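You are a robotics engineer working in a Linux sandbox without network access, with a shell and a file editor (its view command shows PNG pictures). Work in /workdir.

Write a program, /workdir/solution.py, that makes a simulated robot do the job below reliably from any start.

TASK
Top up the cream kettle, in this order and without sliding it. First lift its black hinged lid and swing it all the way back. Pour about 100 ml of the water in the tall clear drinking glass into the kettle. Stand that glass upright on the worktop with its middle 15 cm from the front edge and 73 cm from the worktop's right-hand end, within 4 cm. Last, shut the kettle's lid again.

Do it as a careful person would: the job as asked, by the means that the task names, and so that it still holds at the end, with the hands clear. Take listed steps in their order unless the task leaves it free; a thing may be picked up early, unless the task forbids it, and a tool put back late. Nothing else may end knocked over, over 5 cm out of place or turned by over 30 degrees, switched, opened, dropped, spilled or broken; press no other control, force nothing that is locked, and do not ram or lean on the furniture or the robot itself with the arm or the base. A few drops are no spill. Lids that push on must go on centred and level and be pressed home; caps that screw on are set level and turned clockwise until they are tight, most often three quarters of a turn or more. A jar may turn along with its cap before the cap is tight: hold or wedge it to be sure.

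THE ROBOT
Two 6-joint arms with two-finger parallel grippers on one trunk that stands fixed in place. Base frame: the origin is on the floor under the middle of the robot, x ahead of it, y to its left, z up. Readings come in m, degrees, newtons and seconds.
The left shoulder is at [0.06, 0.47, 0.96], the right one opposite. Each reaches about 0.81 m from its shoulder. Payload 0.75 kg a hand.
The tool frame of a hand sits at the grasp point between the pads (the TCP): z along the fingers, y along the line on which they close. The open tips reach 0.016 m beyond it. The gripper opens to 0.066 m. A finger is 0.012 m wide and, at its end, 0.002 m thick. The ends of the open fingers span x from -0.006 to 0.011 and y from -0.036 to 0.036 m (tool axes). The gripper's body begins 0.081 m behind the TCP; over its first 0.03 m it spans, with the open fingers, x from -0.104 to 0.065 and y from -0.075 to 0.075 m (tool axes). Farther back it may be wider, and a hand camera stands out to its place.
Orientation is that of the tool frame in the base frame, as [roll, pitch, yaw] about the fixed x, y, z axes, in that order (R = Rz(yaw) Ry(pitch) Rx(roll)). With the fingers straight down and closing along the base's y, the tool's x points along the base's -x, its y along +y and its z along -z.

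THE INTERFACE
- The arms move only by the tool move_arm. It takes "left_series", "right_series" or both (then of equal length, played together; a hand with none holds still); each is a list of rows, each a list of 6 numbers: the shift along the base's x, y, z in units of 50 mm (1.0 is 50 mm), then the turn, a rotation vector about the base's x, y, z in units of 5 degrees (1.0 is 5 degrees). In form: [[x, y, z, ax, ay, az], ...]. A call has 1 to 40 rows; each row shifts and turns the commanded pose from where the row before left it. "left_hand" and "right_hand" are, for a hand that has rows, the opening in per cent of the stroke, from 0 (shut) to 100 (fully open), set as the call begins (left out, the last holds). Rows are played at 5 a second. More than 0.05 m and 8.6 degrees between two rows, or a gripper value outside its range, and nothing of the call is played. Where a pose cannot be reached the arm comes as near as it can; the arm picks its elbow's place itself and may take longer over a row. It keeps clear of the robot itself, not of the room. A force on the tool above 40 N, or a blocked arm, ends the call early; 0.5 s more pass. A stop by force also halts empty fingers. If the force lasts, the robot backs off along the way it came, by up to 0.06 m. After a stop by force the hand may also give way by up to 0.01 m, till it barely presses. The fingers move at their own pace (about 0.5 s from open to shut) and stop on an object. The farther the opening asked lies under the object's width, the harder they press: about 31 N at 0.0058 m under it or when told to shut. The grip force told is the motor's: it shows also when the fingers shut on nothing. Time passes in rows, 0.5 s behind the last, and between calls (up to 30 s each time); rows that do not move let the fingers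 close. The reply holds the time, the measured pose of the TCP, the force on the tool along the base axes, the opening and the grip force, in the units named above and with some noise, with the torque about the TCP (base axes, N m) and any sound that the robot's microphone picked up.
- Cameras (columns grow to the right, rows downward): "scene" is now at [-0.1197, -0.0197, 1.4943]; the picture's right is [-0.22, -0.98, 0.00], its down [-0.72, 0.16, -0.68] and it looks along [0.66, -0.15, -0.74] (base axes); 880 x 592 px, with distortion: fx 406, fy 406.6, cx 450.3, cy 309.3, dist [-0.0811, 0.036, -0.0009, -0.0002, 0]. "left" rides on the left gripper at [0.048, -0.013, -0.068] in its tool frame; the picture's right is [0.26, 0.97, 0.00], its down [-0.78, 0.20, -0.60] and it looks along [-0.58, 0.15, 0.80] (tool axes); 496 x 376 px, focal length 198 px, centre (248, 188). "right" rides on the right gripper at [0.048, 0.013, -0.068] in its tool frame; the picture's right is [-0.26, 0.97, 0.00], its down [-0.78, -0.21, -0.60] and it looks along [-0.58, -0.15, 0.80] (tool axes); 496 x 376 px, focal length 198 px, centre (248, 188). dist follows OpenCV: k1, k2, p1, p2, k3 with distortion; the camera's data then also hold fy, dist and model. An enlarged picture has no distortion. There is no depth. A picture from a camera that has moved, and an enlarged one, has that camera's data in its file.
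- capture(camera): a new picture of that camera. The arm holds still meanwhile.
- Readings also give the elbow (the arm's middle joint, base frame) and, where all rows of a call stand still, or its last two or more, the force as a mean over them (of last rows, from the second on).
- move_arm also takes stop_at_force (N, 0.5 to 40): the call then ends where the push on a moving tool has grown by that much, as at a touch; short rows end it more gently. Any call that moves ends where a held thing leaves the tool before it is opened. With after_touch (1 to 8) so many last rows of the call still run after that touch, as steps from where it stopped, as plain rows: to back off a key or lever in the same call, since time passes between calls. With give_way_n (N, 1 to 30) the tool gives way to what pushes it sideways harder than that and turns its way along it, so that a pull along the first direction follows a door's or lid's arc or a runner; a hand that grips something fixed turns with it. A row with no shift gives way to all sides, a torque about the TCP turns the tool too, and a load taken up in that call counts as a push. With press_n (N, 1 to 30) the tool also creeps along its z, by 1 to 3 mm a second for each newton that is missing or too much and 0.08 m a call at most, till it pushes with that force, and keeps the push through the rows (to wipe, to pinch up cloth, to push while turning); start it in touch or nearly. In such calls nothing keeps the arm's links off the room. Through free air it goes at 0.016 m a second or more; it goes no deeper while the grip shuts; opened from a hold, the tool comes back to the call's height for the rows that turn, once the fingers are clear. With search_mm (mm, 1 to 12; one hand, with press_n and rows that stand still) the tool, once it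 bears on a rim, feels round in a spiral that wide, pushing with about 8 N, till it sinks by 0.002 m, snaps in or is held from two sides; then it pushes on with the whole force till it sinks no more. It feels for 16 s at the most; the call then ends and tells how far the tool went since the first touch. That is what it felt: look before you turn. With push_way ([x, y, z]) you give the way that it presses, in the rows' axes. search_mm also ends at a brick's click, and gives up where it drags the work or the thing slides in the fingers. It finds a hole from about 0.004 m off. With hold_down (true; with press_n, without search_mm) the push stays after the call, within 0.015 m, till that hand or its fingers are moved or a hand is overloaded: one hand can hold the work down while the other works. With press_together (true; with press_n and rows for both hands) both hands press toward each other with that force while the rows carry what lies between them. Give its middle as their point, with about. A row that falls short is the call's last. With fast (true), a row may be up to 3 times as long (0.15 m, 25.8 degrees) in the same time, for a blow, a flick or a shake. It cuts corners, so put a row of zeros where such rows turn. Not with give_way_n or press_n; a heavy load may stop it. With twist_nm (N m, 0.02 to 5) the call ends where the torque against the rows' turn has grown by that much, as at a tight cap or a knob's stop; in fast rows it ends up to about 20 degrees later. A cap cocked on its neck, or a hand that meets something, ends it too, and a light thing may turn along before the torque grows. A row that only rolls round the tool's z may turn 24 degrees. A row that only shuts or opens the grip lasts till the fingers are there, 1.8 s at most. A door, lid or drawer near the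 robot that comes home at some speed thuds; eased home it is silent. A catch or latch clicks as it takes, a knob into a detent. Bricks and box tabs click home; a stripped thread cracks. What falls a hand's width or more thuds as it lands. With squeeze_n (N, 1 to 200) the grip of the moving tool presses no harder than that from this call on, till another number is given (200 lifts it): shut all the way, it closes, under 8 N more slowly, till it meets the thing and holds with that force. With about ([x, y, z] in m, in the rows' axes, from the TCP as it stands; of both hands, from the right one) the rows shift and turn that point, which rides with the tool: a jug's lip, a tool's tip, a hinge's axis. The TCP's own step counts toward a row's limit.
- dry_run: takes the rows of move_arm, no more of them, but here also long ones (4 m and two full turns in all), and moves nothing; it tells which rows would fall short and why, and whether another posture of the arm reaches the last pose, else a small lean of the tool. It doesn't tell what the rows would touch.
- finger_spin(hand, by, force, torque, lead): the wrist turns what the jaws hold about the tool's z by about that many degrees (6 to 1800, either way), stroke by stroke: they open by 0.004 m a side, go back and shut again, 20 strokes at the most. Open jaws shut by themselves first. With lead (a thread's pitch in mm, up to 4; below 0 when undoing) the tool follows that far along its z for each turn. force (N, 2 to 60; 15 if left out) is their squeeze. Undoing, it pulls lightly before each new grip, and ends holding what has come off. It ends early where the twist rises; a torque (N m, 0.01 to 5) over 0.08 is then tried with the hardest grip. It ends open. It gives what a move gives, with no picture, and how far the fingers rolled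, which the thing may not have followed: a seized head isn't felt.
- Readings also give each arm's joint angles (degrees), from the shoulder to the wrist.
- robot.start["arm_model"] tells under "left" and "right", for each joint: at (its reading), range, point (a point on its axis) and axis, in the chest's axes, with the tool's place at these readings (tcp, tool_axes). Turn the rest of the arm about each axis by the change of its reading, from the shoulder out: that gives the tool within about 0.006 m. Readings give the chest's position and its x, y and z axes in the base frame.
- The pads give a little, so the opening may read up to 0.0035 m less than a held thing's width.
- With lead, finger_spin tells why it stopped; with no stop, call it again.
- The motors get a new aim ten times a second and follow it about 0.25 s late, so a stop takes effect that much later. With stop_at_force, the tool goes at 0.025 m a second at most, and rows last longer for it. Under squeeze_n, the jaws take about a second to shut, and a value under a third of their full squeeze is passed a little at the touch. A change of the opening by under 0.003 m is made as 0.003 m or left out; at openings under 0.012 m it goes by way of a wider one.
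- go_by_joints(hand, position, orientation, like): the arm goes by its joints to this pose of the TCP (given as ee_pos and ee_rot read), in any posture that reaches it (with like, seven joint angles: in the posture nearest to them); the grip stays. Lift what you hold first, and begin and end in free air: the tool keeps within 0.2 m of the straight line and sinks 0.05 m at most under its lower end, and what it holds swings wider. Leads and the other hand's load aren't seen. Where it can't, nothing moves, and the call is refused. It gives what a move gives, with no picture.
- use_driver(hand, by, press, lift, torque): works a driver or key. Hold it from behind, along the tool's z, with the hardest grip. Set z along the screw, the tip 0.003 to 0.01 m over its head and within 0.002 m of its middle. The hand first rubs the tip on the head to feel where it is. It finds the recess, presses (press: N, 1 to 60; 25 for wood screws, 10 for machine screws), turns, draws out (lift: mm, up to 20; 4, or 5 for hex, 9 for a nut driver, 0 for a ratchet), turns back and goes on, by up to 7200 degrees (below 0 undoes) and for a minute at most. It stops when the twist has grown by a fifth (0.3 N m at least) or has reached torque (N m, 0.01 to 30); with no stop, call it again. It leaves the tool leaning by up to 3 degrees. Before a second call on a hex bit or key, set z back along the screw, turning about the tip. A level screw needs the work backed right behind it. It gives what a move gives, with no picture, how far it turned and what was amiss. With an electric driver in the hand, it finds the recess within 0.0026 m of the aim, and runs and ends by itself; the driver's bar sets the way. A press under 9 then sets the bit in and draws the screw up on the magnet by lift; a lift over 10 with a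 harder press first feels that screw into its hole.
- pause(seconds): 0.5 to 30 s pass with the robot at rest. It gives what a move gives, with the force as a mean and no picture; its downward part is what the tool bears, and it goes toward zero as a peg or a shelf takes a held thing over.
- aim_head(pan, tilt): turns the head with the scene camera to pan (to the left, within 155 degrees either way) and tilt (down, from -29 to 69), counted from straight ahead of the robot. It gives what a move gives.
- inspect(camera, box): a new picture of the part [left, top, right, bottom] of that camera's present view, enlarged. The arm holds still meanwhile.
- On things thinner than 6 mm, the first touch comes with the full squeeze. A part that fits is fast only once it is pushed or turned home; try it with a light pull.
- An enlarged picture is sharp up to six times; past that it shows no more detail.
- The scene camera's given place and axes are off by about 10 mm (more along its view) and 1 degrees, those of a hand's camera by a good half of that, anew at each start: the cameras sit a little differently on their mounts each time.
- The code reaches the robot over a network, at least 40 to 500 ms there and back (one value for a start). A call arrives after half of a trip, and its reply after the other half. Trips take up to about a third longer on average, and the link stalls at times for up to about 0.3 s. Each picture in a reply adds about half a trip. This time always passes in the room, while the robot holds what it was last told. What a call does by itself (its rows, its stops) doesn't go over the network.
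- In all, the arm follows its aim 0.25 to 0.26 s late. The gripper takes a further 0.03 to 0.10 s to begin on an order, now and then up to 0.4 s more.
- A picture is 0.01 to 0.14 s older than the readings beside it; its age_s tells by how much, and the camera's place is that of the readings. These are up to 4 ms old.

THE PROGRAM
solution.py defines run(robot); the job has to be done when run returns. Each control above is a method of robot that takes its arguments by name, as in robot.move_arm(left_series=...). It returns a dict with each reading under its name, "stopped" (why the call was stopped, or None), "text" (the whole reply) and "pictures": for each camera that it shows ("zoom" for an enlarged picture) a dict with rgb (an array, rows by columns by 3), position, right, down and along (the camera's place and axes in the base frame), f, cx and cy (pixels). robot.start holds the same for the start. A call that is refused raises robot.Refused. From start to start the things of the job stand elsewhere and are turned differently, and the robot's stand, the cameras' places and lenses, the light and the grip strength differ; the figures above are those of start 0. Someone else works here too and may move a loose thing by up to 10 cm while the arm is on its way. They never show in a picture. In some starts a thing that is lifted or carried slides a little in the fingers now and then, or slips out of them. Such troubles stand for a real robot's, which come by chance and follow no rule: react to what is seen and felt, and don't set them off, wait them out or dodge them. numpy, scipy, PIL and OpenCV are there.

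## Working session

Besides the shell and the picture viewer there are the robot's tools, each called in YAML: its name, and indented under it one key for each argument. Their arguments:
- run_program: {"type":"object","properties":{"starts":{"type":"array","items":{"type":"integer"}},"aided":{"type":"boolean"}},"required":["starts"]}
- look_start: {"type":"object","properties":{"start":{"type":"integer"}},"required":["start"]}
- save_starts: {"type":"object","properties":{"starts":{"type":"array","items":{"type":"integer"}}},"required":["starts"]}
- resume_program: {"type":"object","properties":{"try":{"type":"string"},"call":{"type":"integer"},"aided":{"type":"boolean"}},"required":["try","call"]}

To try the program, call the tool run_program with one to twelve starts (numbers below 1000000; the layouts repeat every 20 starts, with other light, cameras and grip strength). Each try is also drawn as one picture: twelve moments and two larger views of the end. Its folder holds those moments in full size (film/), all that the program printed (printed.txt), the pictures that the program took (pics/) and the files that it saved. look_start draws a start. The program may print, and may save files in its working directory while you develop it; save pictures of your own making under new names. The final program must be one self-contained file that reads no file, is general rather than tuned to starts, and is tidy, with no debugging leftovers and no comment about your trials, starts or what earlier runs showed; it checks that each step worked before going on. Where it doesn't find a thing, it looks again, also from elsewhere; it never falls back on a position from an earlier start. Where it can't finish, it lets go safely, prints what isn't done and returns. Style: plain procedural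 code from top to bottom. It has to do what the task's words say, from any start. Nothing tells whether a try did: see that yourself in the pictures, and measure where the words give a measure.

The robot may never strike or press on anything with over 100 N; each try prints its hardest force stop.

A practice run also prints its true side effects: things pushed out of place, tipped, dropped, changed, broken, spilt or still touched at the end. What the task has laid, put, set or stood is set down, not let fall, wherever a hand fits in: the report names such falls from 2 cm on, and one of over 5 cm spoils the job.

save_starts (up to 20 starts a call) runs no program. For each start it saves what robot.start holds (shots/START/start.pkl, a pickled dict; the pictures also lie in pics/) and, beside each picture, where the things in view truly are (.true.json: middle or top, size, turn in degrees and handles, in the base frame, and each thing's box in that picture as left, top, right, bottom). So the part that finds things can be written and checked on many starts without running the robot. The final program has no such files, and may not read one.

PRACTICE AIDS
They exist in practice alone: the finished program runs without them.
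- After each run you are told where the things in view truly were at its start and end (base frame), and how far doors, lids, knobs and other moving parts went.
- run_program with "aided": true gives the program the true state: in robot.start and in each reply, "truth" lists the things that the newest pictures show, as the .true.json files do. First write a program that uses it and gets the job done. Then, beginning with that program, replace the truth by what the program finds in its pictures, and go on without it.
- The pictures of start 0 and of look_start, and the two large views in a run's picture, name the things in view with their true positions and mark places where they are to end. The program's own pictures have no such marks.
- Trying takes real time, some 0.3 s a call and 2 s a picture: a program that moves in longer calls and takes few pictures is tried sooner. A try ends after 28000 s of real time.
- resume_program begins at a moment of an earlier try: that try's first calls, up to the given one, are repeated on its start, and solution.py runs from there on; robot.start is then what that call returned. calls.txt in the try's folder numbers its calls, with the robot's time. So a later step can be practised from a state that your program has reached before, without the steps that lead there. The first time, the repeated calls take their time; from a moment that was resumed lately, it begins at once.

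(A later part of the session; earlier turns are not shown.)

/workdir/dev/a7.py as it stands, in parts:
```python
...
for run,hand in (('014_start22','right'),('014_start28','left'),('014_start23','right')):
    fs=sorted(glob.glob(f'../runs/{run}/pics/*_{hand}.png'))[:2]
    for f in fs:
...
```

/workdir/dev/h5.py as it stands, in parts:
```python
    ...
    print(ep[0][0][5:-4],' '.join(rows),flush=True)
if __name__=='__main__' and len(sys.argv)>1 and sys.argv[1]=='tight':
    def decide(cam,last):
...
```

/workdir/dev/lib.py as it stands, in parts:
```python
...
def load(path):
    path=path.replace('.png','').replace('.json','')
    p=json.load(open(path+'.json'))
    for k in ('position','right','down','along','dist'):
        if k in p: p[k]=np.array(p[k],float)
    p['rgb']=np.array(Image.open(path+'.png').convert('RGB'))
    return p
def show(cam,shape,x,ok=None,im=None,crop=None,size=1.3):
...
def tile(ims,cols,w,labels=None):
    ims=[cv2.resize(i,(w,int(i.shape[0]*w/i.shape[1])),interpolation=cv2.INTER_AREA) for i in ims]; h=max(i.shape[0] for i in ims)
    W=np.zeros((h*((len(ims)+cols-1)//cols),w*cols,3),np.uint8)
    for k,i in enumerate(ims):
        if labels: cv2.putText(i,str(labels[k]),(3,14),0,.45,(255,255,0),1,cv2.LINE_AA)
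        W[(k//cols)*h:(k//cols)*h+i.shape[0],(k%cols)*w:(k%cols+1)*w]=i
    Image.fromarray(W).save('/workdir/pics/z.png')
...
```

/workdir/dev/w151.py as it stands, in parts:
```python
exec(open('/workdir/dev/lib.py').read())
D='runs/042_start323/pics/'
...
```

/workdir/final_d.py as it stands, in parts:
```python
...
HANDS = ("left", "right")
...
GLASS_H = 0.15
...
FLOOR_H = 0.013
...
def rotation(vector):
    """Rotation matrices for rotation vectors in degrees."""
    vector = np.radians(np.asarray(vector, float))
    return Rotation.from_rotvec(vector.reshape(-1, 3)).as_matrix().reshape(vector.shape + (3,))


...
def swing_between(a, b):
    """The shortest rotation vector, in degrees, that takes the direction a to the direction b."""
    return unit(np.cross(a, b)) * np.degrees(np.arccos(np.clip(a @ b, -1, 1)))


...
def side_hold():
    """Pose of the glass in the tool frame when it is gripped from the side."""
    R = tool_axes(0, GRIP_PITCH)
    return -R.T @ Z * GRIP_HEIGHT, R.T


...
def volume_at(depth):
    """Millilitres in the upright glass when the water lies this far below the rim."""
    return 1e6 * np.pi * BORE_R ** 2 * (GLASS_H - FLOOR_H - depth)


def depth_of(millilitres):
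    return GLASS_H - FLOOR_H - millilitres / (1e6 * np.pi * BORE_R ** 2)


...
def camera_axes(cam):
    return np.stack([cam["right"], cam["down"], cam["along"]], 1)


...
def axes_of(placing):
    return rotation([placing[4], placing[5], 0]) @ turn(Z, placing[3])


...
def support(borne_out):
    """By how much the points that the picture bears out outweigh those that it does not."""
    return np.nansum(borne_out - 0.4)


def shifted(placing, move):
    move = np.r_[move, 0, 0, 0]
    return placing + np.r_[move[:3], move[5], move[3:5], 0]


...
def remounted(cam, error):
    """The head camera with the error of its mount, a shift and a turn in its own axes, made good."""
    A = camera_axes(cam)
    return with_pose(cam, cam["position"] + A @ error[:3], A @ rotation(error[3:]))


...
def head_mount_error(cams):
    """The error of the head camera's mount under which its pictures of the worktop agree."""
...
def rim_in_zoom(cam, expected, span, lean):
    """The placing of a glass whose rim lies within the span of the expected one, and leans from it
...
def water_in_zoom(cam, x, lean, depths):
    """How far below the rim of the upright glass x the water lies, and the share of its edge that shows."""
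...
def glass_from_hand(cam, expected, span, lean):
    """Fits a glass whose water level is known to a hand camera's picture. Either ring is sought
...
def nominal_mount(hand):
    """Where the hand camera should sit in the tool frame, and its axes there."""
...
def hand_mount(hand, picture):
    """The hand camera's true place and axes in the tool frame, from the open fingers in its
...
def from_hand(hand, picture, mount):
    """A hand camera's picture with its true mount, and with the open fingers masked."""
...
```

View /workdir/pics/z.png

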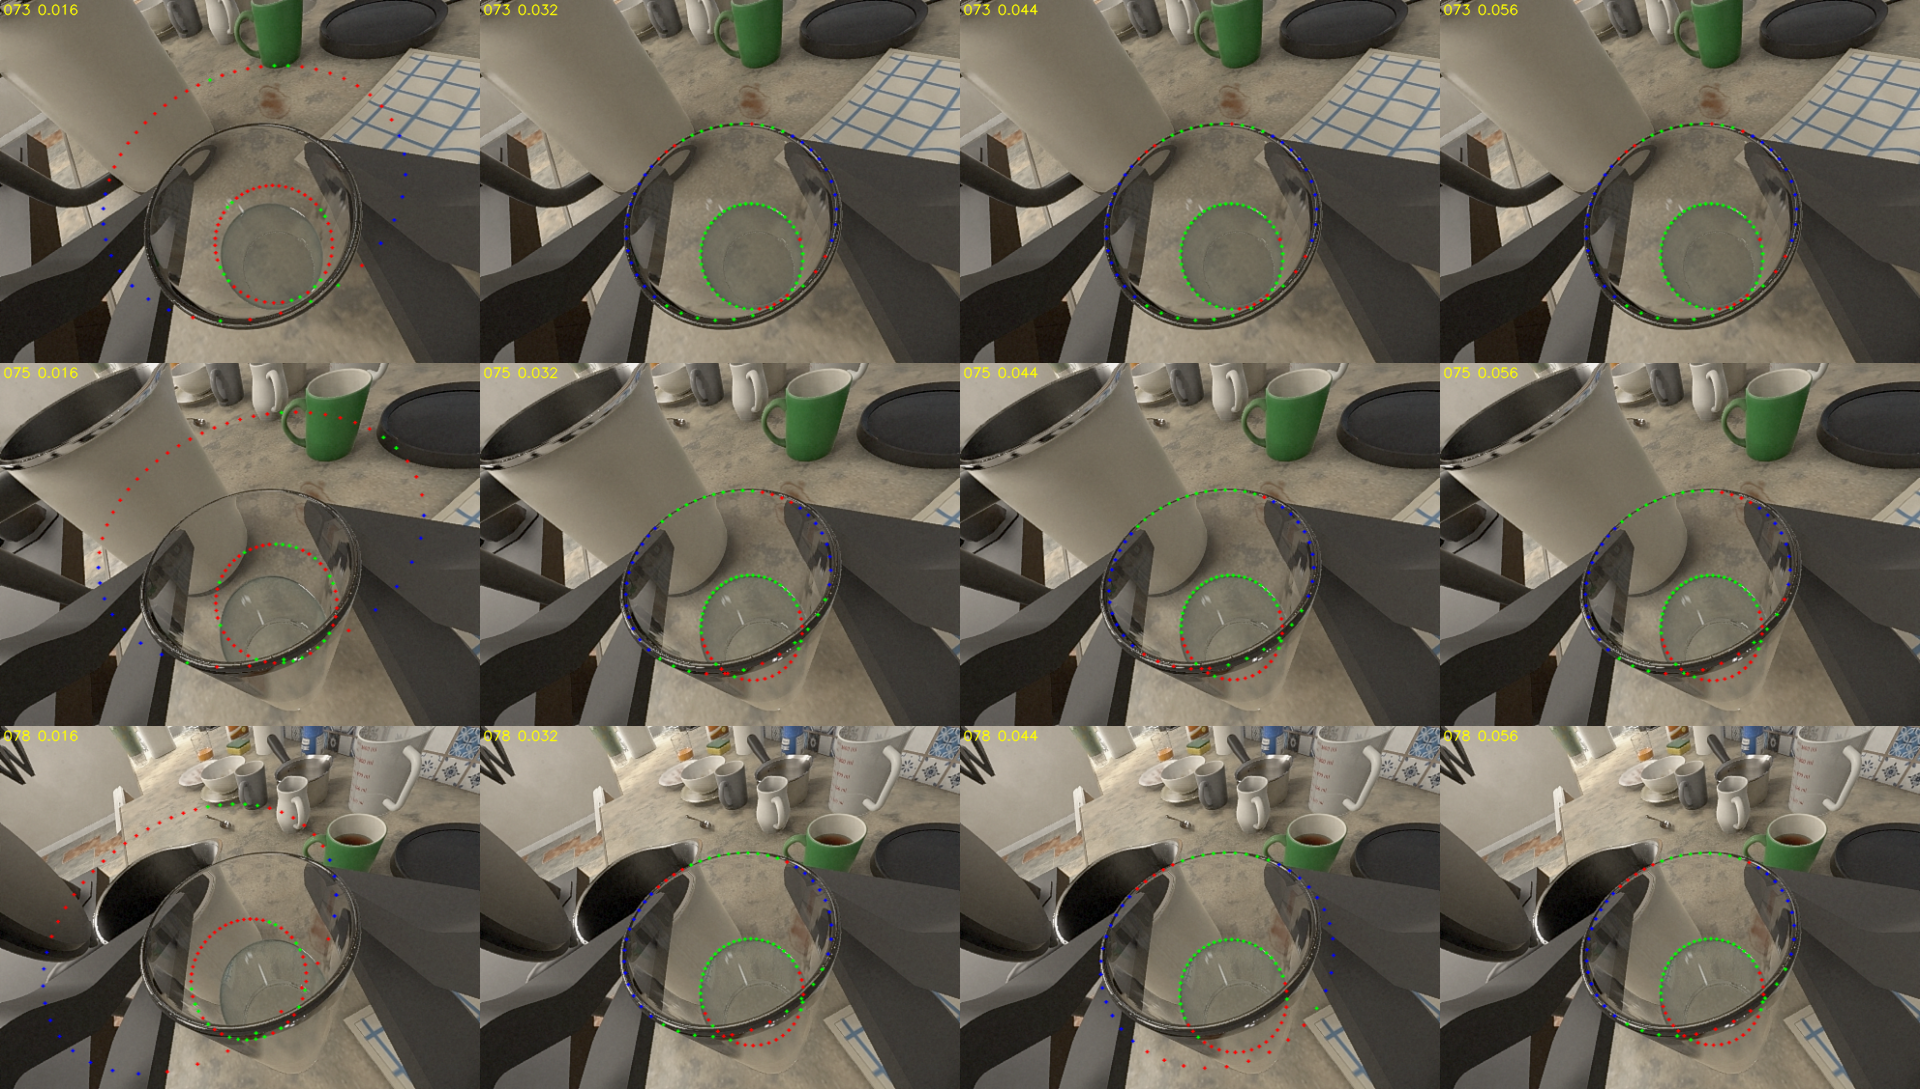

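```bash
cd /workdir && ls runs | sed 's/_start.*//' | uniq -c | tr '\n' ';'; cat > dev/w152.py <<'EOF'
exec(open('/workdir/dev/lib.py').read())
import re
cv2.setNumThreads(1)
def dbg(*a,**k): pass
def tcp(hand,pic):
    place,axes=nominal_mount(hand); R=camera_axes(pic)@axes.T
    return np.array(pic['position'])-R@place,R
def meta(path):
    p=json.load(open(path+'.json'))
    return {k:np.array(v) if isinstance(v,list) else v for k,v in p.items()}
def holds(run):
    """yields hand, mount, [(name, depth)]"""
    D=f'runs/{run}/pics/'; names=sorted(os.path.basename(f)[:-4] for f in glob.glob(D+'*.png'))
    names=[n for n in names if re.match(r'\d+_(left|right|scene|zoom)$',n)]
    L=lambda n:{**load(D+n),'shades':{}}
    kind=[n.split('_')[1] for n in names]
    sc=[n for n in names[3:] if n.endswith('scene')][:3]
    head=head_mount_error([L(n) for n in sc]); mounts={}; full=None
    first_zoom=kind.index('zoom')
    for h in HANDS: mounts[h]=max((hand_mount(h,L(n)) for n in names[:first_zoom] if n.endswith(h)),key=lambda m:m[2])
    i=0
    while i<len(names)-4:
        h=kind[i]
        if h in HANDS and kind[i:i+4]==[h]*4 and kind[i+4] not in HANDS:
            p,R=tcp(h,meta(D+names[i+3]))
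            if abs(p[2]-1.0)<.03:
                z=remounted(L([n for n in names[:i] if n.endswith('zoom')][-1]),head)
                x,s=rim_in_zoom(z,np.r_[p[:2],1.06,0,0,0,0],.03,.5); sight=x[:3]-z['position']; x[:3]+=sight*(1.06-x[2])/sight[2]
                x,s=rim_in_zoom(z,x,.006,.5); x,w=water_in_zoom(z,x,.5,(0.02,GLASS_H-FLOOR_H)); depth=x[6]
                if full is None: full=volume_at(depth)
                seq=[]; j=i+3; zooms=0; high=False
                while j<len(names) and kind[j:j+4]!=['scene','zoom','scene','zoom']:
                    if kind[j]==h:
                        if high and zooms>=2: depth=depth_of(full-100)
                        high=tcp(h,meta(D+names[j]))[0][2]>1.09; zooms=0
                        seq.append((names[j],depth))
                    zooms+=kind[j]=='zoom'
                    j+=1
                yield h,mounts[h],seq
                i=j; continue
        i+=1
if __name__=='__main__':
  for run in sys.argv[1:]:
    out=f'dev/holds/{run}.pkl'
    if os.path.exists(out): continue
    try: r=list(holds(run))
    except Exception as e: print(run,'ERR',e); continue
    pickle.dump(r,open(out,'wb')); print(run,[(h,len(s),round(s[0][1],3),round(s[-1][1],3)) for h,m,s in r],flush=True)
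EOF
mkdir -p dev/holds; R=$(ls runs | grep -E '^(022|023|024|025|028|031|037|042)_start'); echo $R | wc -w; (echo $R | tr ' ' '\n' | OMP_NUM_THREADS=1 xargs -P2 -n10 python3 dev/w152.py) 2>&1 | sort | cut -c1-200
```

```text
      1 002;      1 003;      1 004;      4 005;      1 006;      2 007;      8 008;      1 009;      2 010;      2 011;      3 012;      2 013;      8 014;      1 015;     10 016;      8 017;      7 018;      6 019;      8 020;      1 021;      8 022;      8 023;      8 024;      8 025;     10 026;      4 027;     12 028;      4 029;      6 030;     12 031;      2 032;      1 033;      1 034;      1 035;      1 036;     12 037;      1 038;      1 039;      8 040;      8 041;     10 042;      1 043;78
022_start88 [('right', 10, np.float64(0.06), np.float64(0.099)), ('right', 6, np.float64(0.098), np.float64(0.098)), ('right', 3, np.float64(0.097), np.float64(0.097)), ('right', 7, np.float64(0.097),
022_start89 [('right', 9, np.float64(0.067), np.float64(0.106)), ('right', 8, np.float64(0.105), np.float64(0.105))]
022_start90 [('right', 10, np.float64(0.078), np.float64(0.117)), ('left', 7, np.float64(0.119), np.float64(0.119))]
022_start91 [('right', 6, np.float64(0.08), np.float64(0.08)), ('left', 9, np.float64(0.08), np.float64(0.119))]
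022_start92 [('right', 6, np.float64(0.061), np.float64(0.061)), ('right', 6, np.float64(0.062), np.float64(0.1)), ('right', 7, np.float64(0.103), np.float64(0.103)), ('left', 3, np.float64(0.104), np
022_start93 [('right', 6, np.float64(0.082), np.float64(0.082)), ('left', 9, np.float64(0.082), np.float64(0.121)), ('left', 2, np.float64(0.127), np.float64(0.127))]
022_start94 [('right', 8, np.float64(0.059), np.float64(0.098)), ('left', 6, np.float64(0.101), np.float64(0.101))]
022_start95 [('right', 8, np.float64(0.063), np.float64(0.102)), ('left', 5, np.float64(0.105), np.float64(0.105))]
023_start100 [('right', 9, np.float64(0.063), np.float64(0.102)), ('left', 3, np.float64(0.102), np.float64(0.102))]
023_start101 [('right', 6, np.float64(0.069), np.float64(0.069)), ('left', 7, np.float64(0.069), np.float64(0.108))]
023_start102 [('right', 18, np.float64(0.074), np.float64(0.074))]
023_start103 [('right', 9, np.float64(0.059), np.float64(0.098)), ('right', 10, np.float64(0.091), np.float64(0.098)), ('right', 8, np.float64(0.101), np.float64(0.101)), ('left', 2, np.float64(0.101)
023_start96 [('right', 6, np.float64(0.064), np.float64(0.064)), ('left', 8, np.float64(0.064), np.float64(0.102))]
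023_start97 [('right', 8, np.float64(0.072), np.float64(0.11)), ('left', 4, np.float64(0.109), np.float64(0.109)), ('left', 4, np.float64(0.109), np.float64(0.109))]
023_start98 [('right', 9, np.float64(0.073), np.float64(0.112)), ('left', 6, np.float64(0.111), np.float64(0.111))]
023_start99 [('right', 11, np.float64(0.074), np.float64(0.112))]
024_start102 [('right', 10, np.float64(0.074), np.float64(0.112)), ('left', 6, np.float64(0.107), np.float64(0.107))]
024_start104 [('right', 8, np.float64(0.077), np.float64(0.116)), ('right', 6, np.float64(0.116), np.float64(0.116)), ('left', 3, np.float64(0.119), np.float64(0.119))]
024_start105 [('right', 7, np.float64(0.068), np.float64(0.068)), ('left', 4, np.float64(0.068), np.float64(0.068)), ('left', 7, np.float64(0.068), np.float64(0.106))]
024_start106 [('right', 10, np.float64(0.07), np.float64(0.108)), ('right', 10, np.float64(0.101), np.float64(0.108)), ('right', 7, np.float64(0.109), np.float64(0.109)), ('left', 2, np.float64(0.109)
024_start107 [('right', 8, np.float64(0.064), np.float64(0.103)), ('right', 7, np.float64(0.101), np.float64(0.101)), ('left', 3, np.float64(0.102), np.float64(0.102))]
024_start108 [('right', 10, np.float64(0.075), np.float64(0.113)), ('right', 8, np.float64(0.114), np.float64(0.114))]
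024_start109 [('right', 4, np.float64(0.062), np.float64(0.062)), ('right', 10, np.float64(0.062), np.float64(0.1)), ('right', 2, np.float64(0.091), np.float64(0.091))]
024_start99 [('right', 9, np.float64(0.074), np.float64(0.112)), ('left', 2, np.float64(0.112), np.float64(0.112))]
025_start110 [('right', 8, np.float64(0.077), np.float64(0.116)), ('left', 6, np.float64(0.118), np.float64(0.118))]
025_start111 [('right', 6, np.float64(0.072), np.float64(0.072)), ('left', 7, np.float64(0.073), np.float64(0.111))]
025_start112 [('right', 8, np.float64(0.074), np.float64(0.112)), ('right', 6, np.float64(0.116), np.float64(0.116)), ('left', 3, np.float64(0.117), np.float64(0.117))]
025_start113 [('right', 7, np.float64(0.081), np.float64(0.081)), ('left', 4, np.float64(0.081), np.float64(0.081)), ('left', 6, np.float64(0.08), np.float64(0.119))]
025_start114 [('right', 7, np.float64(0.069), np.float64(0.107)), ('right', 4, np.float64(0.11), np.float64(0.11)), ('left', 3, np.float64(0.108), np.float64(0.108))]
025_start115 [('right', 8, np.float64(0.07), np.float64(0.109)), ('left', 5, np.float64(0.109), np.float64(0.109))]
025_start116 [('right', 5, np.float64(0.066), np.float64(0.066)), ('left', 7, np.float64(0.066), np.float64(0.105))]
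025_start117 [('right', 1, np.float64(0.067), np.float64(0.067)), ('right', 4, np.float64(0.067), np.float64(0.067)), ('right', 7, np.float64(0.067), np.float64(0.106)), ('left', 5, np.float64(0.107),
028_start118 [('right', 7, np.float64(0.064), np.float64(0.103)), ('right', 6, np.float64(0.095), np.float64(0.103)), ('right', 6, np.float64(0.105), np.float64(0.105)), ('left', 2, np.float64(0.105),
028_start119 [('right', 7, np.float64(0.072), np.float64(0.111)), ('left', 2, np.float64(0.116), np.float64(0.116))]
028_start120 [('right', 4, np.float64(0.077), np.float64(0.077)), ('right', 7, np.float64(0.077), np.float64(0.115)), ('left', 2, np.float64(0.118), np.float64(0.118))]
028_start121 [('right', 5, np.float64(0.074), np.float64(0.074)), ('left', 6, np.float64(0.074), np.float64(0.112))]
028_start122 [('right', 9, np.float64(0.075), np.float64(0.113)), ('left', 6, np.float64(0.114), np.float64(0.114))]
028_start123 [('right', 6, np.float64(0.075), np.float64(0.075)), ('left', 6, np.float64(0.075), np.float64(0.114))]
028_start124 [('right', 8, np.float64(0.08), np.float64(0.119)), ('right', 6, np.float64(0.121), np.float64(0.121)), ('left', 2, np.float64(0.123), np.float64(0.123))]
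028_start125 [('right', 8, np.float64(0.068), np.float64(0.068)), ('left', 8, np.float64(0.068), np.float64(0.106)), ('left', 2, np.float64(0.101), np.float64(0.101))]
028_start126 [('right', 8, np.float64(0.079), np.float64(0.118)), ('right', 7, np.float64(0.112), np.float64(0.112)), ('left', 2, np.float64(0.113), np.float64(0.113))]
028_start127 [('right', 6, np.float64(0.062), np.float64(0.101)), ('right', 6, np.float64(0.104), np.float64(0.104)), ('left', 2, np.float64(0.104), np.float64(0.104))]
028_start128 [('right', 9, np.float64(0.075), np.float64(0.114)), ('right', 8, np.float64(0.11), np.float64(0.11))]
028_start129 [('right', 7, np.float64(0.066), np.float64(0.105)), ('right', 6, np.float64(0.095), np.float64(0.105)), ('right', 7, np.float64(0.103), np.float64(0.103))]
031_start130 [('right', 8, np.float64(0.075), np.float64(0.113)), ('left', 7, np.float64(0.117), np.float64(0.117))]
031_start131 [('right', 7, np.float64(0.073), np.float64(0.073)), ('left', 8, np.float64(0.073), np.float64(0.111))]
031_start132 [('right', 6, np.float64(0.073), np.float64(0.112)), ('right', 6, np.float64(0.112), np.float64(0.112)), ('left', 3, np.float64(0.112), np.float64(0.112))]
031_start133 [('right', 19, np.float64(0.082), np.float64(0.082)), ('left', 7, np.float64(0.083), np.float64(0.121))]
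031_start134 [('right', 7, np.float64(0.073), np.float64(0.112)), ('left', 5, np.float64(0.116), np.float64(0.116))]
031_start135 [('right', 8, np.float64(0.065), np.float64(0.103)), ('left', 3, np.float64(0.109), np.float64(0.109)), ('left', 5, np.float64(0.109), np.float64(0.109))]
031_start136 [('right', 6, np.float64(0.061), np.float64(0.061)), ('left', 6, np.float64(0.061), np.float64(0.1))]
031_start137 [('right', 7, np.float64(0.065), np.float64(0.104)), ('left', 5, np.float64(0.106), np.float64(0.106))]
031_start138 [('right', 7, np.float64(0.067), np.float64(0.106)), ('left', 7, np.float64(0.108), np.float64(0.108))]
031_start139 [('right', 7, np.float64(0.073), np.float64(0.112)), ('left', 4, np.float64(0.117), np.float64(0.117)), ('left', 2, np.float64(0.117), np.float64(0.117))]
031_start143 [('right', 8, np.float64(0.062), np.float64(0.101)), ('right', 7, np.float64(0.098), np.float64(0.098)), ('left', 2, np.float64(0.098), np.float64(0.098))]
031_start147 [('right', 6, np.float64(0.06), np.float64(0.099)), ('right', 6, np.float64(0.102), np.float64(0.102)), ('left', 2, np.float64(0.103), np.float64(0.103))]
037_start148 [('right', 8, np.float64(0.063), np.float64(0.102)), ('right', 8, np.float64(0.104), np.float64(0.104))]
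037_start149 [('right', 8, np.float64(0.073), np.float64(0.112)), ('right', 7, np.float64(0.105), np.float64(0.112)), ('right', 7, np.float64(0.113), np.float64(0.113))]
037_start150 [('right', 8, np.float64(0.078), np.float64(0.117)), ('left', 6, np.float64(0.12), np.float64(0.12))]
037_start151 [('right', 7, np.float64(0.066), np.float64(0.066)), ('left', 7, np.float64(0.066), np.float64(0.104))]
037_start152 [('right', 8, np.float64(0.066), np.float64(0.104)), ('right', 6, np.float64(0.106), np.float64(0.106)), ('left', 3, np.float64(0.107), np.float64(0.107))]
037_start153 [('right', 6, np.float64(0.061), np.float64(0.061)), ('left', 7, np.float64(0.062), np.float64(0.1))]
037_start154 [('right', 8, np.float64(0.061), np.float64(0.099)), ('left', 3, np.float64(0.1), np.float64(0.1)), ('left', 3, np.float64(0.1), np.float64(0.1)), ('left', 5, np.float64(0.1), np.float64(
037_start155 [('right', 8, np.float64(0.074), np.float64(0.113)), ('left', 5, np.float64(0.116), np.float64(0.116))]
037_start156 [('right', 4, np.float64(0.073), np.float64(0.073)), ('right', 5, np.float64(0.073), np.float64(0.073)), ('left', 7, np.float64(0.073), np.float64(0.112))]
037_start157 [('right', 7, np.float64(0.079), np.float64(0.118)), ('left', 4, np.float64(0.117), np.float64(0.117))]
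037_start158 [('right', 7, np.float64(0.067), np.float64(0.106)), ('left', 6, np.float64(0.106), np.float64(0.106))]
037_start159 [('right', 4, np.float64(0.074), np.float64(0.074)), ('right', 7, np.float64(0.074), np.float64(0.113)), ('left', 7, np.float64(0.075), np.float64(0.113))]
042_start320 [('right', 8, np.float64(0.059), np.float64(0.098)), ('right', 5, np.float64(0.099), np.float64(0.099)), ('right', 4, np.float64(0.1), np.float64(0.1)), ('left', 3, np.float64(0.1), np.fl
042_start321 [('right', 5, np.float64(0.062), np.float64(0.062)), ('left', 7, np.float64(0.063), np.float64(0.101))]
042_start322 [('right', 9, np.float64(0.061), np.float64(0.1)), ('left', 5, np.float64(0.096), np.float64(0.096))]
042_start323 [('right', 8, np.float64(0.066), np.float64(0.104)), ('right', 7, np.float64(0.098), np.float64(0.098)), ('left', 2, np.float64(0.098), np.float64(0.098))]
042_start324 [('right', 7, np.float64(0.079), np.float64(0.118)), ('right', 7, np.float64(0.121), np.float64(0.121)), ('left', 2, np.float64(0.124), np.float64(0.124))]
042_start325 [('right', 7, np.float64(0.069), np.float64(0.069)), ('left', 7, np.float64(0.07), np.float64(0.108))]
042_start326 [('right', 8, np.float64(0.077), np.float64(0.115)), ('right', 6, np.float64(0.115), np.float64(0.115)), ('left', 2, np.float64(0.116), np.float64(0.116))]
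042_start327 [('right', 8, np.float64(0.08), np.float64(0.119)), ('right', 6, np.float64(0.114), np.float64(0.114)), ('left', 2, np.float64(0.116), np.float64(0.116))]
042_start328 [('right', 8, np.float64(0.078), np.float64(0.116)), ('right', 7, np.float64(0.115), np.float64(0.115)), ('left', 2, np.float64(0.117), np.float64(0.117))]
042_start329 [('right', 8, np.float64(0.074), np.float64(0.113)), ('right', 7, np.float64(0.108), np.float64(0.108))]
```

```bash
cd /workdir && cat > dev/w153.py <<'EOF'
__name__='x'
exec(open('/workdir/dev/w152.py').read())
def replay(run):
    rec=[]
    for hand,mount,seq in pickle.load(open(f'dev/holds/{run}.pkl','rb')):
        f,ax=side_hold()
        for k,(name,depth) in enumerate(seq):
            pic={**load(f'runs/{run}/pics/{name}'),'shades':{}}; p,R=tcp(hand,pic); cam=from_hand(hand,pic,mount)
            foot,axes=p+R@f,R@ax
            last=np.r_[foot+axes[:,2]*GLASS_H,0,swing_between(Z,axes[:,2])[:2],depth]
            fits=[];raw=[]
            for slide,span,lean in ((0, 0.003, 0.5), (0.004, 0.006, 1.5), (0.016, 0.009, 2), (0.032, 0.012, 3), (0.056, 0.015, 4)):
                x,b=glass_from_hand(cam, shifted(last, -axes_of(last)[:, 2] * slide), span, lean)
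                up=axes_of(x)[:,2]; off=x[:3]-p; above=off@up; off=off-up*above
                across,along=off@R[:,1],off@np.cross(R[:,1],up)
                raw.append(dict(slide=slide,x=x,b=b,sup=support(b),across=across,along=along,above=above,moved=np.linalg.norm((x-last)[:3]),up=up@R))
                doubt,least=(14,10) if raw[-1]['moved']>.01 else (4*bool(slide),5)
                if not slide or (abs(across)<.006 and abs(along)<.022 and above>0):
                    fits.append((support(b)-doubt,x if support(b)>least else last,len(raw)-1 if support(b)>least else -1))
                if fits[0][0]>12: break
            _,x,which=max(fits,key=lambda f:f[0])
            rec.append(dict(run=run,name=name,k=k,hand=hand,mount=mount,raw=raw,which=which,last=last,p=p,R=R))
            if (np.abs(x-last)[:6]>[.003]*3+[2]*3).any():
                sw=rotation(swing_between(axes_of(last)[:,2],axes_of(x)[:,2])); f0=f; f,ax=R.T@(x[:3]+sw@(foot-last[:3])-p),R.T@sw@axes
                rec[-1]['slid']=np.linalg.norm(f-f0)
    return rec
for run in sys.argv[1:]:
    pickle.dump(replay(run),open(f'dev/holds/{run}.rec','wb'))
EOF
time (ls dev/holds/*.pkl | xargs -n1 basename | sed 's/.pkl//' | OMP_NUM_THREADS=1 OPENBLAS_NUM_THREADS=1 xargs -P2 -n6 python3 dev/w153.py); ls dev/holds/*.rec | wc -l
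```

```text
78
real	7m2.236s
user	11m53.813s
sys	1m21.339s
```

```bash
cd /workdir && cat > dev/w154.py <<'EOF'
exec(open('/workdir/dev/lib.py').read())
rec=[r for f in sorted(glob.glob('dev/holds/*.rec')) for r in pickle.load(open(f,'rb'))]
print(len(rec))
best=np.array([r['raw'][r['which']]['sup'] if r['which']>=0 else max(q['sup'] for q in r['raw'][:2]) for r in rec])
print('support of chosen', np.histogram(best,[-50,-20,-10,-5,0,5,10,15,20,30,80]))
print('--- slides')
for r in rec:
    if r.get('slid',0)>.012:
        q=r['raw'][r['which']]
        print(r['run'],r['name'],r['k'],'slid %.0f'%(r['slid']*1e3),'sup %.0f'%q['sup'],'first %.0f'%r['raw'][0]['sup'],'across %.1f along %.1f above %.0f'%(q['across']*1e3,q['along']*1e3,q['above']*1e3),'pivot %.1f'%(np.degrees(np.arctan2(-q['up'][2],q['up'][0]))-20), 'roll %.1f'%np.degrees(q['up'][1]))
print('--- unconfirmed')
for r in rec:
    if r['which']<0: print(r['run'],r['name'],r['k'],'depth %.3f z %.2f'%(r['last'][6],r['p'][2]),[round(q['sup']) for q in r['raw']])
EOF
python3 dev/w154.py
```

```text
1236
support of chosen (array([  0,   7,   9,  26,  57, 156, 301, 351, 319,  10]), array([-50, -20, -10,  -5,   0,   5,  10,  15,  20,  30,  80]))
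--- slides
022_start88 131_right 1 slid 25 sup 17 first -10 across -0.4 along 0.4 above 35 pivot 1.8 roll -0.2
022_start88 135_right 3 slid 34 sup 13 first -15 across 0.4 along -1.1 above 1 pivot 1.0 roll -1.3
023_start97 135_left 1 slid 43 sup 23 first -20 across 0.3 along -2.5 above 18 pivot 3.5 roll -3.5
024_start105 119_left 1 slid 27 sup 16 first -10 across 0.5 along -0.2 above 37 pivot -0.4 roll -0.6
024_start109 073_right 1 slid 42 sup 11 first -14 across -1.3 along -0.6 above 19 pivot 3.1 roll -0.8
025_start113 118_left 1 slid 21 sup 19 first -14 across -0.0 along -0.2 above 38 pivot -0.2 roll 0.4
025_start117 102_right 1 slid 38 sup 17 first -15 across -0.4 along 7.3 above 23 pivot 1.1 roll 2.2
028_start120 075_right 1 slid 26 sup 26 first -15 across -0.4 along -0.8 above 34 pivot 0.7 roll -0.5
028_start120 163_left 1 slid 32 sup 16 first -18 across -0.7 along -11.0 above 29 pivot -0.8 roll -4.7
031_start139 130_left 2 slid 34 sup 10 first -23 across 0.8 along 0.5 above 26 pivot -1.0 roll -2.0
037_start156 076_right 1 slid 22 sup 21 first -7 across 0.0 along 3.2 above 38 pivot 0.6 roll -0.2
037_start159 075_right 1 slid 25 sup 30 first -2 across -0.3 along -5.5 above 37 pivot 0.2 roll -1.1
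042_start323 073_right 1 slid 43 sup 32 first -15 across 0.1 along 13.7 above 20 pivot -1.3 roll -0.3
042_start323 095_right 7 slid 12 sup 25 first -0 across 0.3 along 15.2 above 27 pivot 0.7 roll 0.8
--- unconfirmed
022_start88 088_right 5 depth 0.099 z 1.24 [-14, -2, -6, -6, -20]
022_start88 093_right 7 depth 0.099 z 1.08 [-1, -16, -7, -5, -7]
022_start90 097_right 6 depth 0.117 z 1.13 [-2, 2, -18, -12, -13]
022_start90 099_right 7 depth 0.117 z 1.06 [-9, -5, -20, -18, -13]
022_start90 102_right 8 depth 0.117 z 1.04 [1, 0, -1, -15, -23]
022_start90 104_right 9 depth 0.117 z 1.05 [-4, 3, -1, -15, -18]
022_start91 111_left 0 depth 0.080 z 0.99 [3, 7, -12, -16, -16]
022_start91 132_left 5 depth 0.119 z 1.18 [1, 3, -4, -6, -6]
022_start91 134_left 6 depth 0.119 z 1.11 [-8, -3, -4, 1, -15]
022_start92 135_right 4 depth 0.100 z 1.13 [4, 0, 3, 2, -8]
022_start93 117_left 2 depth 0.082 z 1.11 [4, 5, -14, -3, -1]
022_start93 133_left 6 depth 0.121 z 1.04 [-4, 2, 5, 4, -13]
022_start93 135_left 7 depth 0.121 z 1.04 [-5, 4, 5, 2, -11]
022_start95 090_right 5 depth 0.102 z 1.08 [-2, 2, 1, 2, -14]
023_start100 089_right 4 depth 0.102 z 1.14 [4, 5, 2, 2, -11]
023_start102 075_right 3 depth 0.074 z 1.05 [-4, -1, 5, -10, -6]
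023_start102 084_right 5 depth 0.074 z 1.05 [5, 8, -9, -13, -8]
023_start102 130_right 15 depth 0.074 z 1.05 [2, 0, -5, -3, -10]
023_start102 139_right 17 depth 0.074 z 1.05 [4, 8, -3, -3, -8]
023_start103 092_right 6 depth 0.098 z 1.08 [0, 2, 4, -4, -12]
023_start96 119_left 2 depth 0.064 z 1.10 [0, 1, 2, -12, -6]
023_start96 121_left 3 depth 0.064 z 1.19 [2, 0, -9, -15, -11]
023_start96 131_left 4 depth 0.102 z 1.19 [3, 3, -7, -7, -10]
023_start97 090_right 4 depth 0.110 z 1.16 [4, 1, 8, 9, -17]
024_start102 093_right 6 depth 0.112 z 1.24 [1, 2, 3, -7, -18]
024_start104 094_right 6 depth 0.116 z 1.05 [0, 4, 2, -14, -12]
024_start104 097_right 7 depth 0.116 z 1.03 [5, 3, -10, -15, -8]
024_start105 156_left 2 depth 0.068 z 1.18 [-4, 3, -1, -3, -16]
024_start105 173_left 6 depth 0.106 z 1.02 [-7, 3, 4, -6, -14]
024_start107 188_left 0 depth 0.102 z 0.98 [-3, -11, -13, -8, -23]
024_start109 135_right 9 depth 0.100 z 1.04 [0, -3, -9, -6, -16]
025_start110 125_left 0 depth 0.118 z 0.99 [2, 4, 0, -8, -13]
025_start110 134_left 3 depth 0.118 z 1.03 [3, -4, -9, -9, -11]
025_start111 084_right 5 depth 0.072 z 1.04 [5, 7, -9, -18, -21]
025_start111 114_left 0 depth 0.073 z 0.99 [1, -12, -20, -14, -13]
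025_start111 135_left 5 depth 0.111 z 1.06 [5, -1, -5, -11, -16]
025_start112 088_right 5 depth 0.112 z 1.07 [4, -3, -2, -3, -18]
025_start114 071_right 1 depth 0.069 z 1.03 [2, 0, -5, -19, -18]
025_start115 087_right 4 depth 0.109 z 1.17 [4, 5, -5, -3, -7]
025_start115 128_left 1 depth 0.109 z 1.03 [-4, -3, -12, -12, -17]
025_start116 129_left 5 depth 0.105 z 1.07 [-1, 5, -6, -19, -17]
025_start116 131_left 6 depth 0.105 z 1.04 [2, -2, -16, -21, -19]
028_start118 087_right 1 depth 0.064 z 1.06 [-17, -7, 3, -9, -9]
028_start118 089_right 2 depth 0.064 z 1.07 [-8, 12, 5, -15, -6]
028_start118 092_right 3 depth 0.064 z 1.18 [-4, -9, -2, -11, -12]
028_start118 101_right 4 depth 0.103 z 1.18 [-9, -12, -12, -15, -10]
028_start118 103_right 5 depth 0.103 z 1.08 [-18, 0, 2, -17, -14]
028_start118 106_right 6 depth 0.103 z 1.03 [-18, -12, -17, -18, -17]
028_start118 132_right 0 depth 0.095 z 0.99 [-5, -6, -4, -2, -20]
028_start118 137_right 1 depth 0.095 z 1.06 [-12, -9, 9, 6, -9]
028_start118 139_right 2 depth 0.095 z 1.19 [-9, -3, 4, -5, -17]
028_start118 148_right 3 depth 0.103 z 1.19 [-4, 1, -7, -10, -17]
028_start121 114_left 0 depth 0.074 z 0.99 [-1, -5, -13, -11, -20]
028_start121 119_left 1 depth 0.074 z 1.06 [-1, -3, -14, -6, -22]
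028_start121 122_left 2 depth 0.074 z 1.19 [-8, -6, -13, -8, -16]
028_start121 130_left 3 depth 0.112 z 1.18 [-4, 0, -2, -15, -15]
028_start122 095_right 7 depth 0.113 z 1.04 [4, 6, 2, 3, -10]
028_start124 077_right 3 depth 0.080 z 1.18 [5, -1, -10, -8, -7]
028_start124 087_right 4 depth 0.119 z 1.18 [2, 5, -17, -11, -11]
028_start124 089_right 5 depth 0.119 z 1.08 [3, 7, 2, 4, -16]
028_start128 129_right 0 depth 0.110 z 0.99 [0, -1, -2, 3, -7]
028_start129 087_right 3 depth 0.105 z 1.20 [1, 4, -6, -7, -11]
031_start131 138_left 6 depth 0.111 z 1.06 [1, 0, -5, -11, -17]
031_start132 128_right 3 depth 0.112 z 1.03 [4, 6, -1, -2, -14]
031_start132 131_right 4 depth 0.112 z 1.01 [4, -2, 1, 3, -21]
031_start133 172_left 5 depth 0.121 z 1.08 [3, 3, 2, -2, -12]
031_start135 088_right 4 depth 0.103 z 1.13 [5, 1, -3, 2, -10]
031_start135 090_right 5 depth 0.103 z 1.09 [0, 3, -3, 1, -10]
031_start135 133_left 2 depth 0.109 z 1.03 [2, 3, 0, -8, -9]
031_start139 129_left 1 depth 0.117 z 1.04 [-26, -16, -9, 7, 5]
031_start143 093_right 5 depth 0.101 z 1.08 [-4, -8, -7, -9, -16]
031_start147 067_right 0 depth 0.060 z 0.99 [0, -2, -5, -17, -12]
031_start147 086_right 4 depth 0.099 z 1.08 [0, -9, -2, -4, -16]
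031_start147 118_right 0 depth 0.102 z 1.00 [4, 3, 0, 5, 4]
037_start149 130_right 2 depth 0.105 z 1.18 [4, -1, -5, -1, -4]
037_start150 124_left 0 depth 0.120 z 0.99 [3, 4, -6, -5, -17]
037_start150 128_left 1 depth 0.120 z 1.04 [3, 5, -7, -5, -13]
037_start150 131_left 2 depth 0.120 z 1.03 [0, -6, 3, -12, -12]
037_start150 133_left 3 depth 0.120 z 1.03 [1, -4, -12, -7, -10]
037_start151 140_left 5 depth 0.104 z 1.07 [-1, 0, 5, -9, -22]
037_start151 142_left 6 depth 0.104 z 1.03 [-7, -2, -7, -8, -18]
037_start153 113_left 0 depth 0.062 z 1.00 [3, 5, -4, -8, -13]
037_start153 134_left 5 depth 0.100 z 1.08 [1, -1, -2, -5, -15]
037_start153 136_left 6 depth 0.100 z 1.04 [3, 4, -3, -5, -1]
037_start154 193_left 0 depth 0.100 z 1.00 [1, -5, -6, -9, -7]
037_start154 198_left 1 depth 0.100 z 1.05 [-3, -11, -13, 1, -8]
037_start154 200_left 2 depth 0.100 z 1.04 [4, -6, -5, -4, -6]
037_start155 076_right 2 depth 0.074 z 1.07 [3, 1, -16, -1, -1]
037_start155 079_right 3 depth 0.074 z 1.18 [-4, -7, -8, 3, 6]
037_start155 091_right 5 depth 0.113 z 1.06 [-2, 0, 3, 4, -12]
037_start156 165_left 5 depth 0.112 z 1.08 [-1, 0, -9, -14, -6]
037_start157 092_right 5 depth 0.118 z 1.04 [4, 5, -8, -17, -14]
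037_start157 095_right 6 depth 0.118 z 1.04 [-8, -5, -10, -10, -12]
042_start320 069_right 0 depth 0.059 z 1.00 [2, -9, -13, -13, -10]
042_start320 074_right 1 depth 0.059 z 1.04 [2, 1, -3, -15, -3]
042_start320 077_right 2 depth 0.059 z 1.07 [-3, -1, 1, -16, -3]
042_start320 089_right 4 depth 0.098 z 1.16 [-4, -14, -1, -16, -15]
042_start320 091_right 5 depth 0.098 z 1.08 [-12, -1, -9, -11, -14]
042_start320 094_right 6 depth 0.098 z 1.03 [-12, -14, -4, -19, -21]
042_start320 096_right 7 depth 0.098 z 1.03 [-18, -13, -9, -11, -19]
042_start320 127_right 1 depth 0.099 z 1.04 [-26, -19, -19, -9, -4]
042_start320 130_right 2 depth 0.099 z 1.04 [-19, -15, -8, 1, 8]
042_start320 131_right 3 depth 0.099 z 1.04 [-19, -13, -9, 3, 7]
042_start320 133_right 4 depth 0.099 z 1.07 [-26, -8, -21, 3, 8]
042_start321 121_left 3 depth 0.101 z 1.16 [1, -9, -4, -7, -15]
042_start323 087_right 4 depth 0.104 z 1.15 [-5, 1, 0, -16, -13]
042_start323 167_left 0 depth 0.098 z 1.00 [5, 6, 6, -11, -15]
042_start325 136_left 5 depth 0.108 z 1.07 [3, 6, -1, -3, -7]
042_start326 121_right 0 depth 0.115 z 0.99 [-7, -11, 6, 2, -7]
042_start327 073_right 0 depth 0.080 z 1.00 [-9, -13, -7, -5, -7]
042_start327 092_right 4 depth 0.119 z 1.15 [1, 0, -4, 4, -16]
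042_start327 094_right 5 depth 0.119 z 1.07 [5, 6, -3, 2, -18]
```

```bash
cd /workdir && cat > dev/w155.py <<'EOF'
exec(open('/workdir/dev/lib.py').read())
ims=[];labels=[]
for spec in sys.argv[1:]:
    run,names=spec.split(':')
    rec=pickle.load(open(glob.glob(f'dev/holds/{run}.rec')[0],'rb'))
    for n in names.split(','):
        r=[r for r in rec if r['name'].startswith(n)][0]
        cam=from_hand(r['hand'],load(f"runs/{r['run']}/pics/{r['name']}"),r['mount'])
        q=r['raw'][max(r['which'],0)]
        ims.append(show(cam,glass_shape,q['x'],q['b'],size=1.8)); labels.append(f"{r['run'][-3:]} {r['name']} {q['sup']:.0f}")
tile(ims,5,380,labels)
EOF
python3 dev/w155.py 028_start118:082,087,089,101,106 042_start320:069,074,089,091,096 042_start320:122,127,130,131,133 028_start121:114,119,122 031_start139:129,130 2>&1 || ls runs/028_start118/pics | grep png | head -50
```

```text
Traceback (most recent call last):
  File "/workdir/dev/w155.py", line 7, in <module>
    r=[r for r in rec if r['name'].startswith(n)][0]
      ~~~~~~~~~~~~~~~~~~~~~~~~~~~~~~~~~~~~~~~~~~~^^^
IndexError: list index out of range
000_left.png
000_right.png
000_scene.png
002_scene.png
004_scene.png
006_scene.png
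008_right.png
010_right.png
013_right.png
014_scene.png
015_zoom.png
016_scene.png
017_zoom.png
022_zoom.png
023_left.png
026_left.png
029_left.png
031_left.png
063_scene.png
064_zoom.png
065_scene.png
066_zoom.png
071_right.png
075_right.png
077_right.png
082_right.png
083_zoom.png
087_right.png
089_right.png
092_right.png
093_zoom.png
094_zoom.png
101_right.png
103_right.png
106_right.png
107_zoom.png
109_zoom.png
116_scene.png
117_zoom.png
118_scene.png
119_zoom.png
122_right.png
126_right.png
128_right.png
132_right.png
133_zoom.png
137_right.png
139_right.png
140_zoom.png
141_zoom.png
```

View /workdir/pics/z.png

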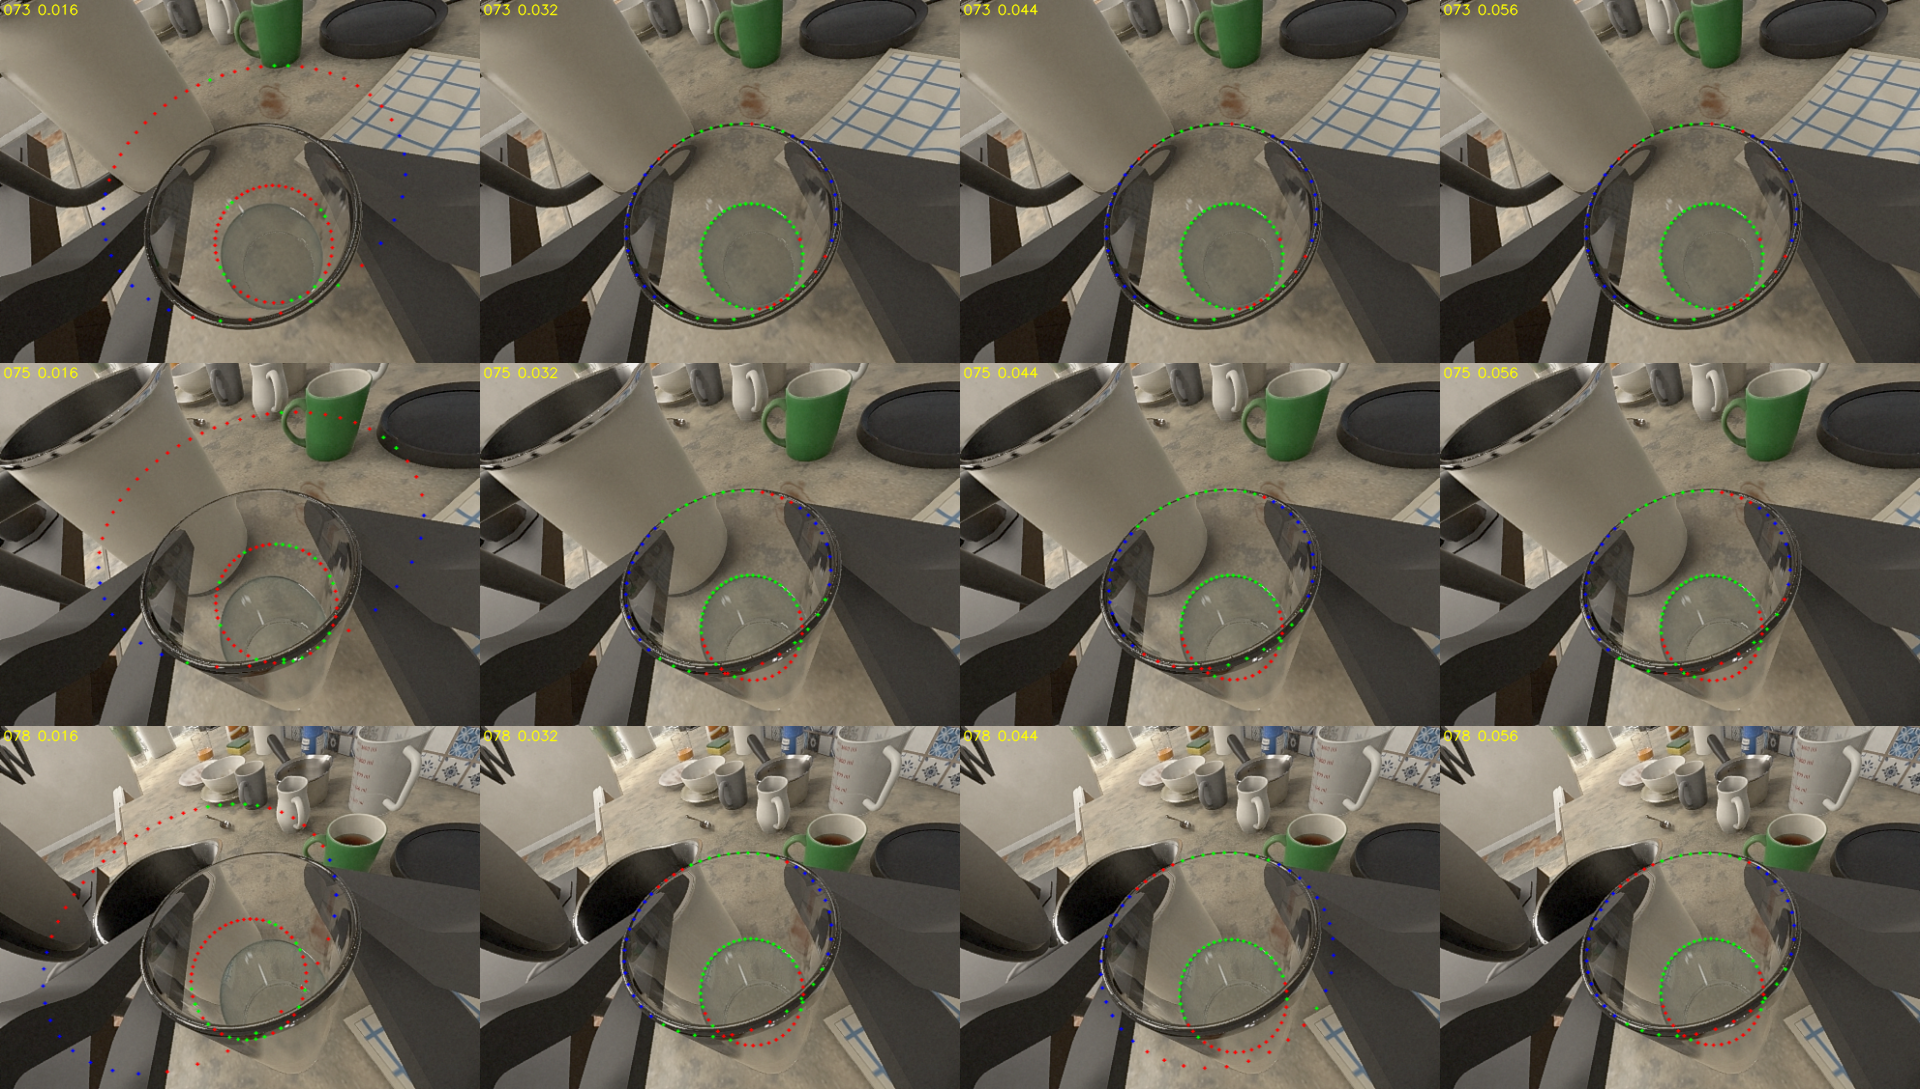

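```bash
cd /workdir && sed -i "s/r=\[r for r in rec if r\['name'\].startswith(n)\]\[0\]/r=min(rec,key=lambda r:abs(int(r['name'][:3])-int(n)))/" dev/w155.py && python3 dev/w155.py 028_start118:082,087,089,101,106 042_start320:069,074,089,091,096 042_start320:122,127,130,131,133 028_start121:114,119,122 031_start139:129,130 && echo ok
```

```text
ok
```

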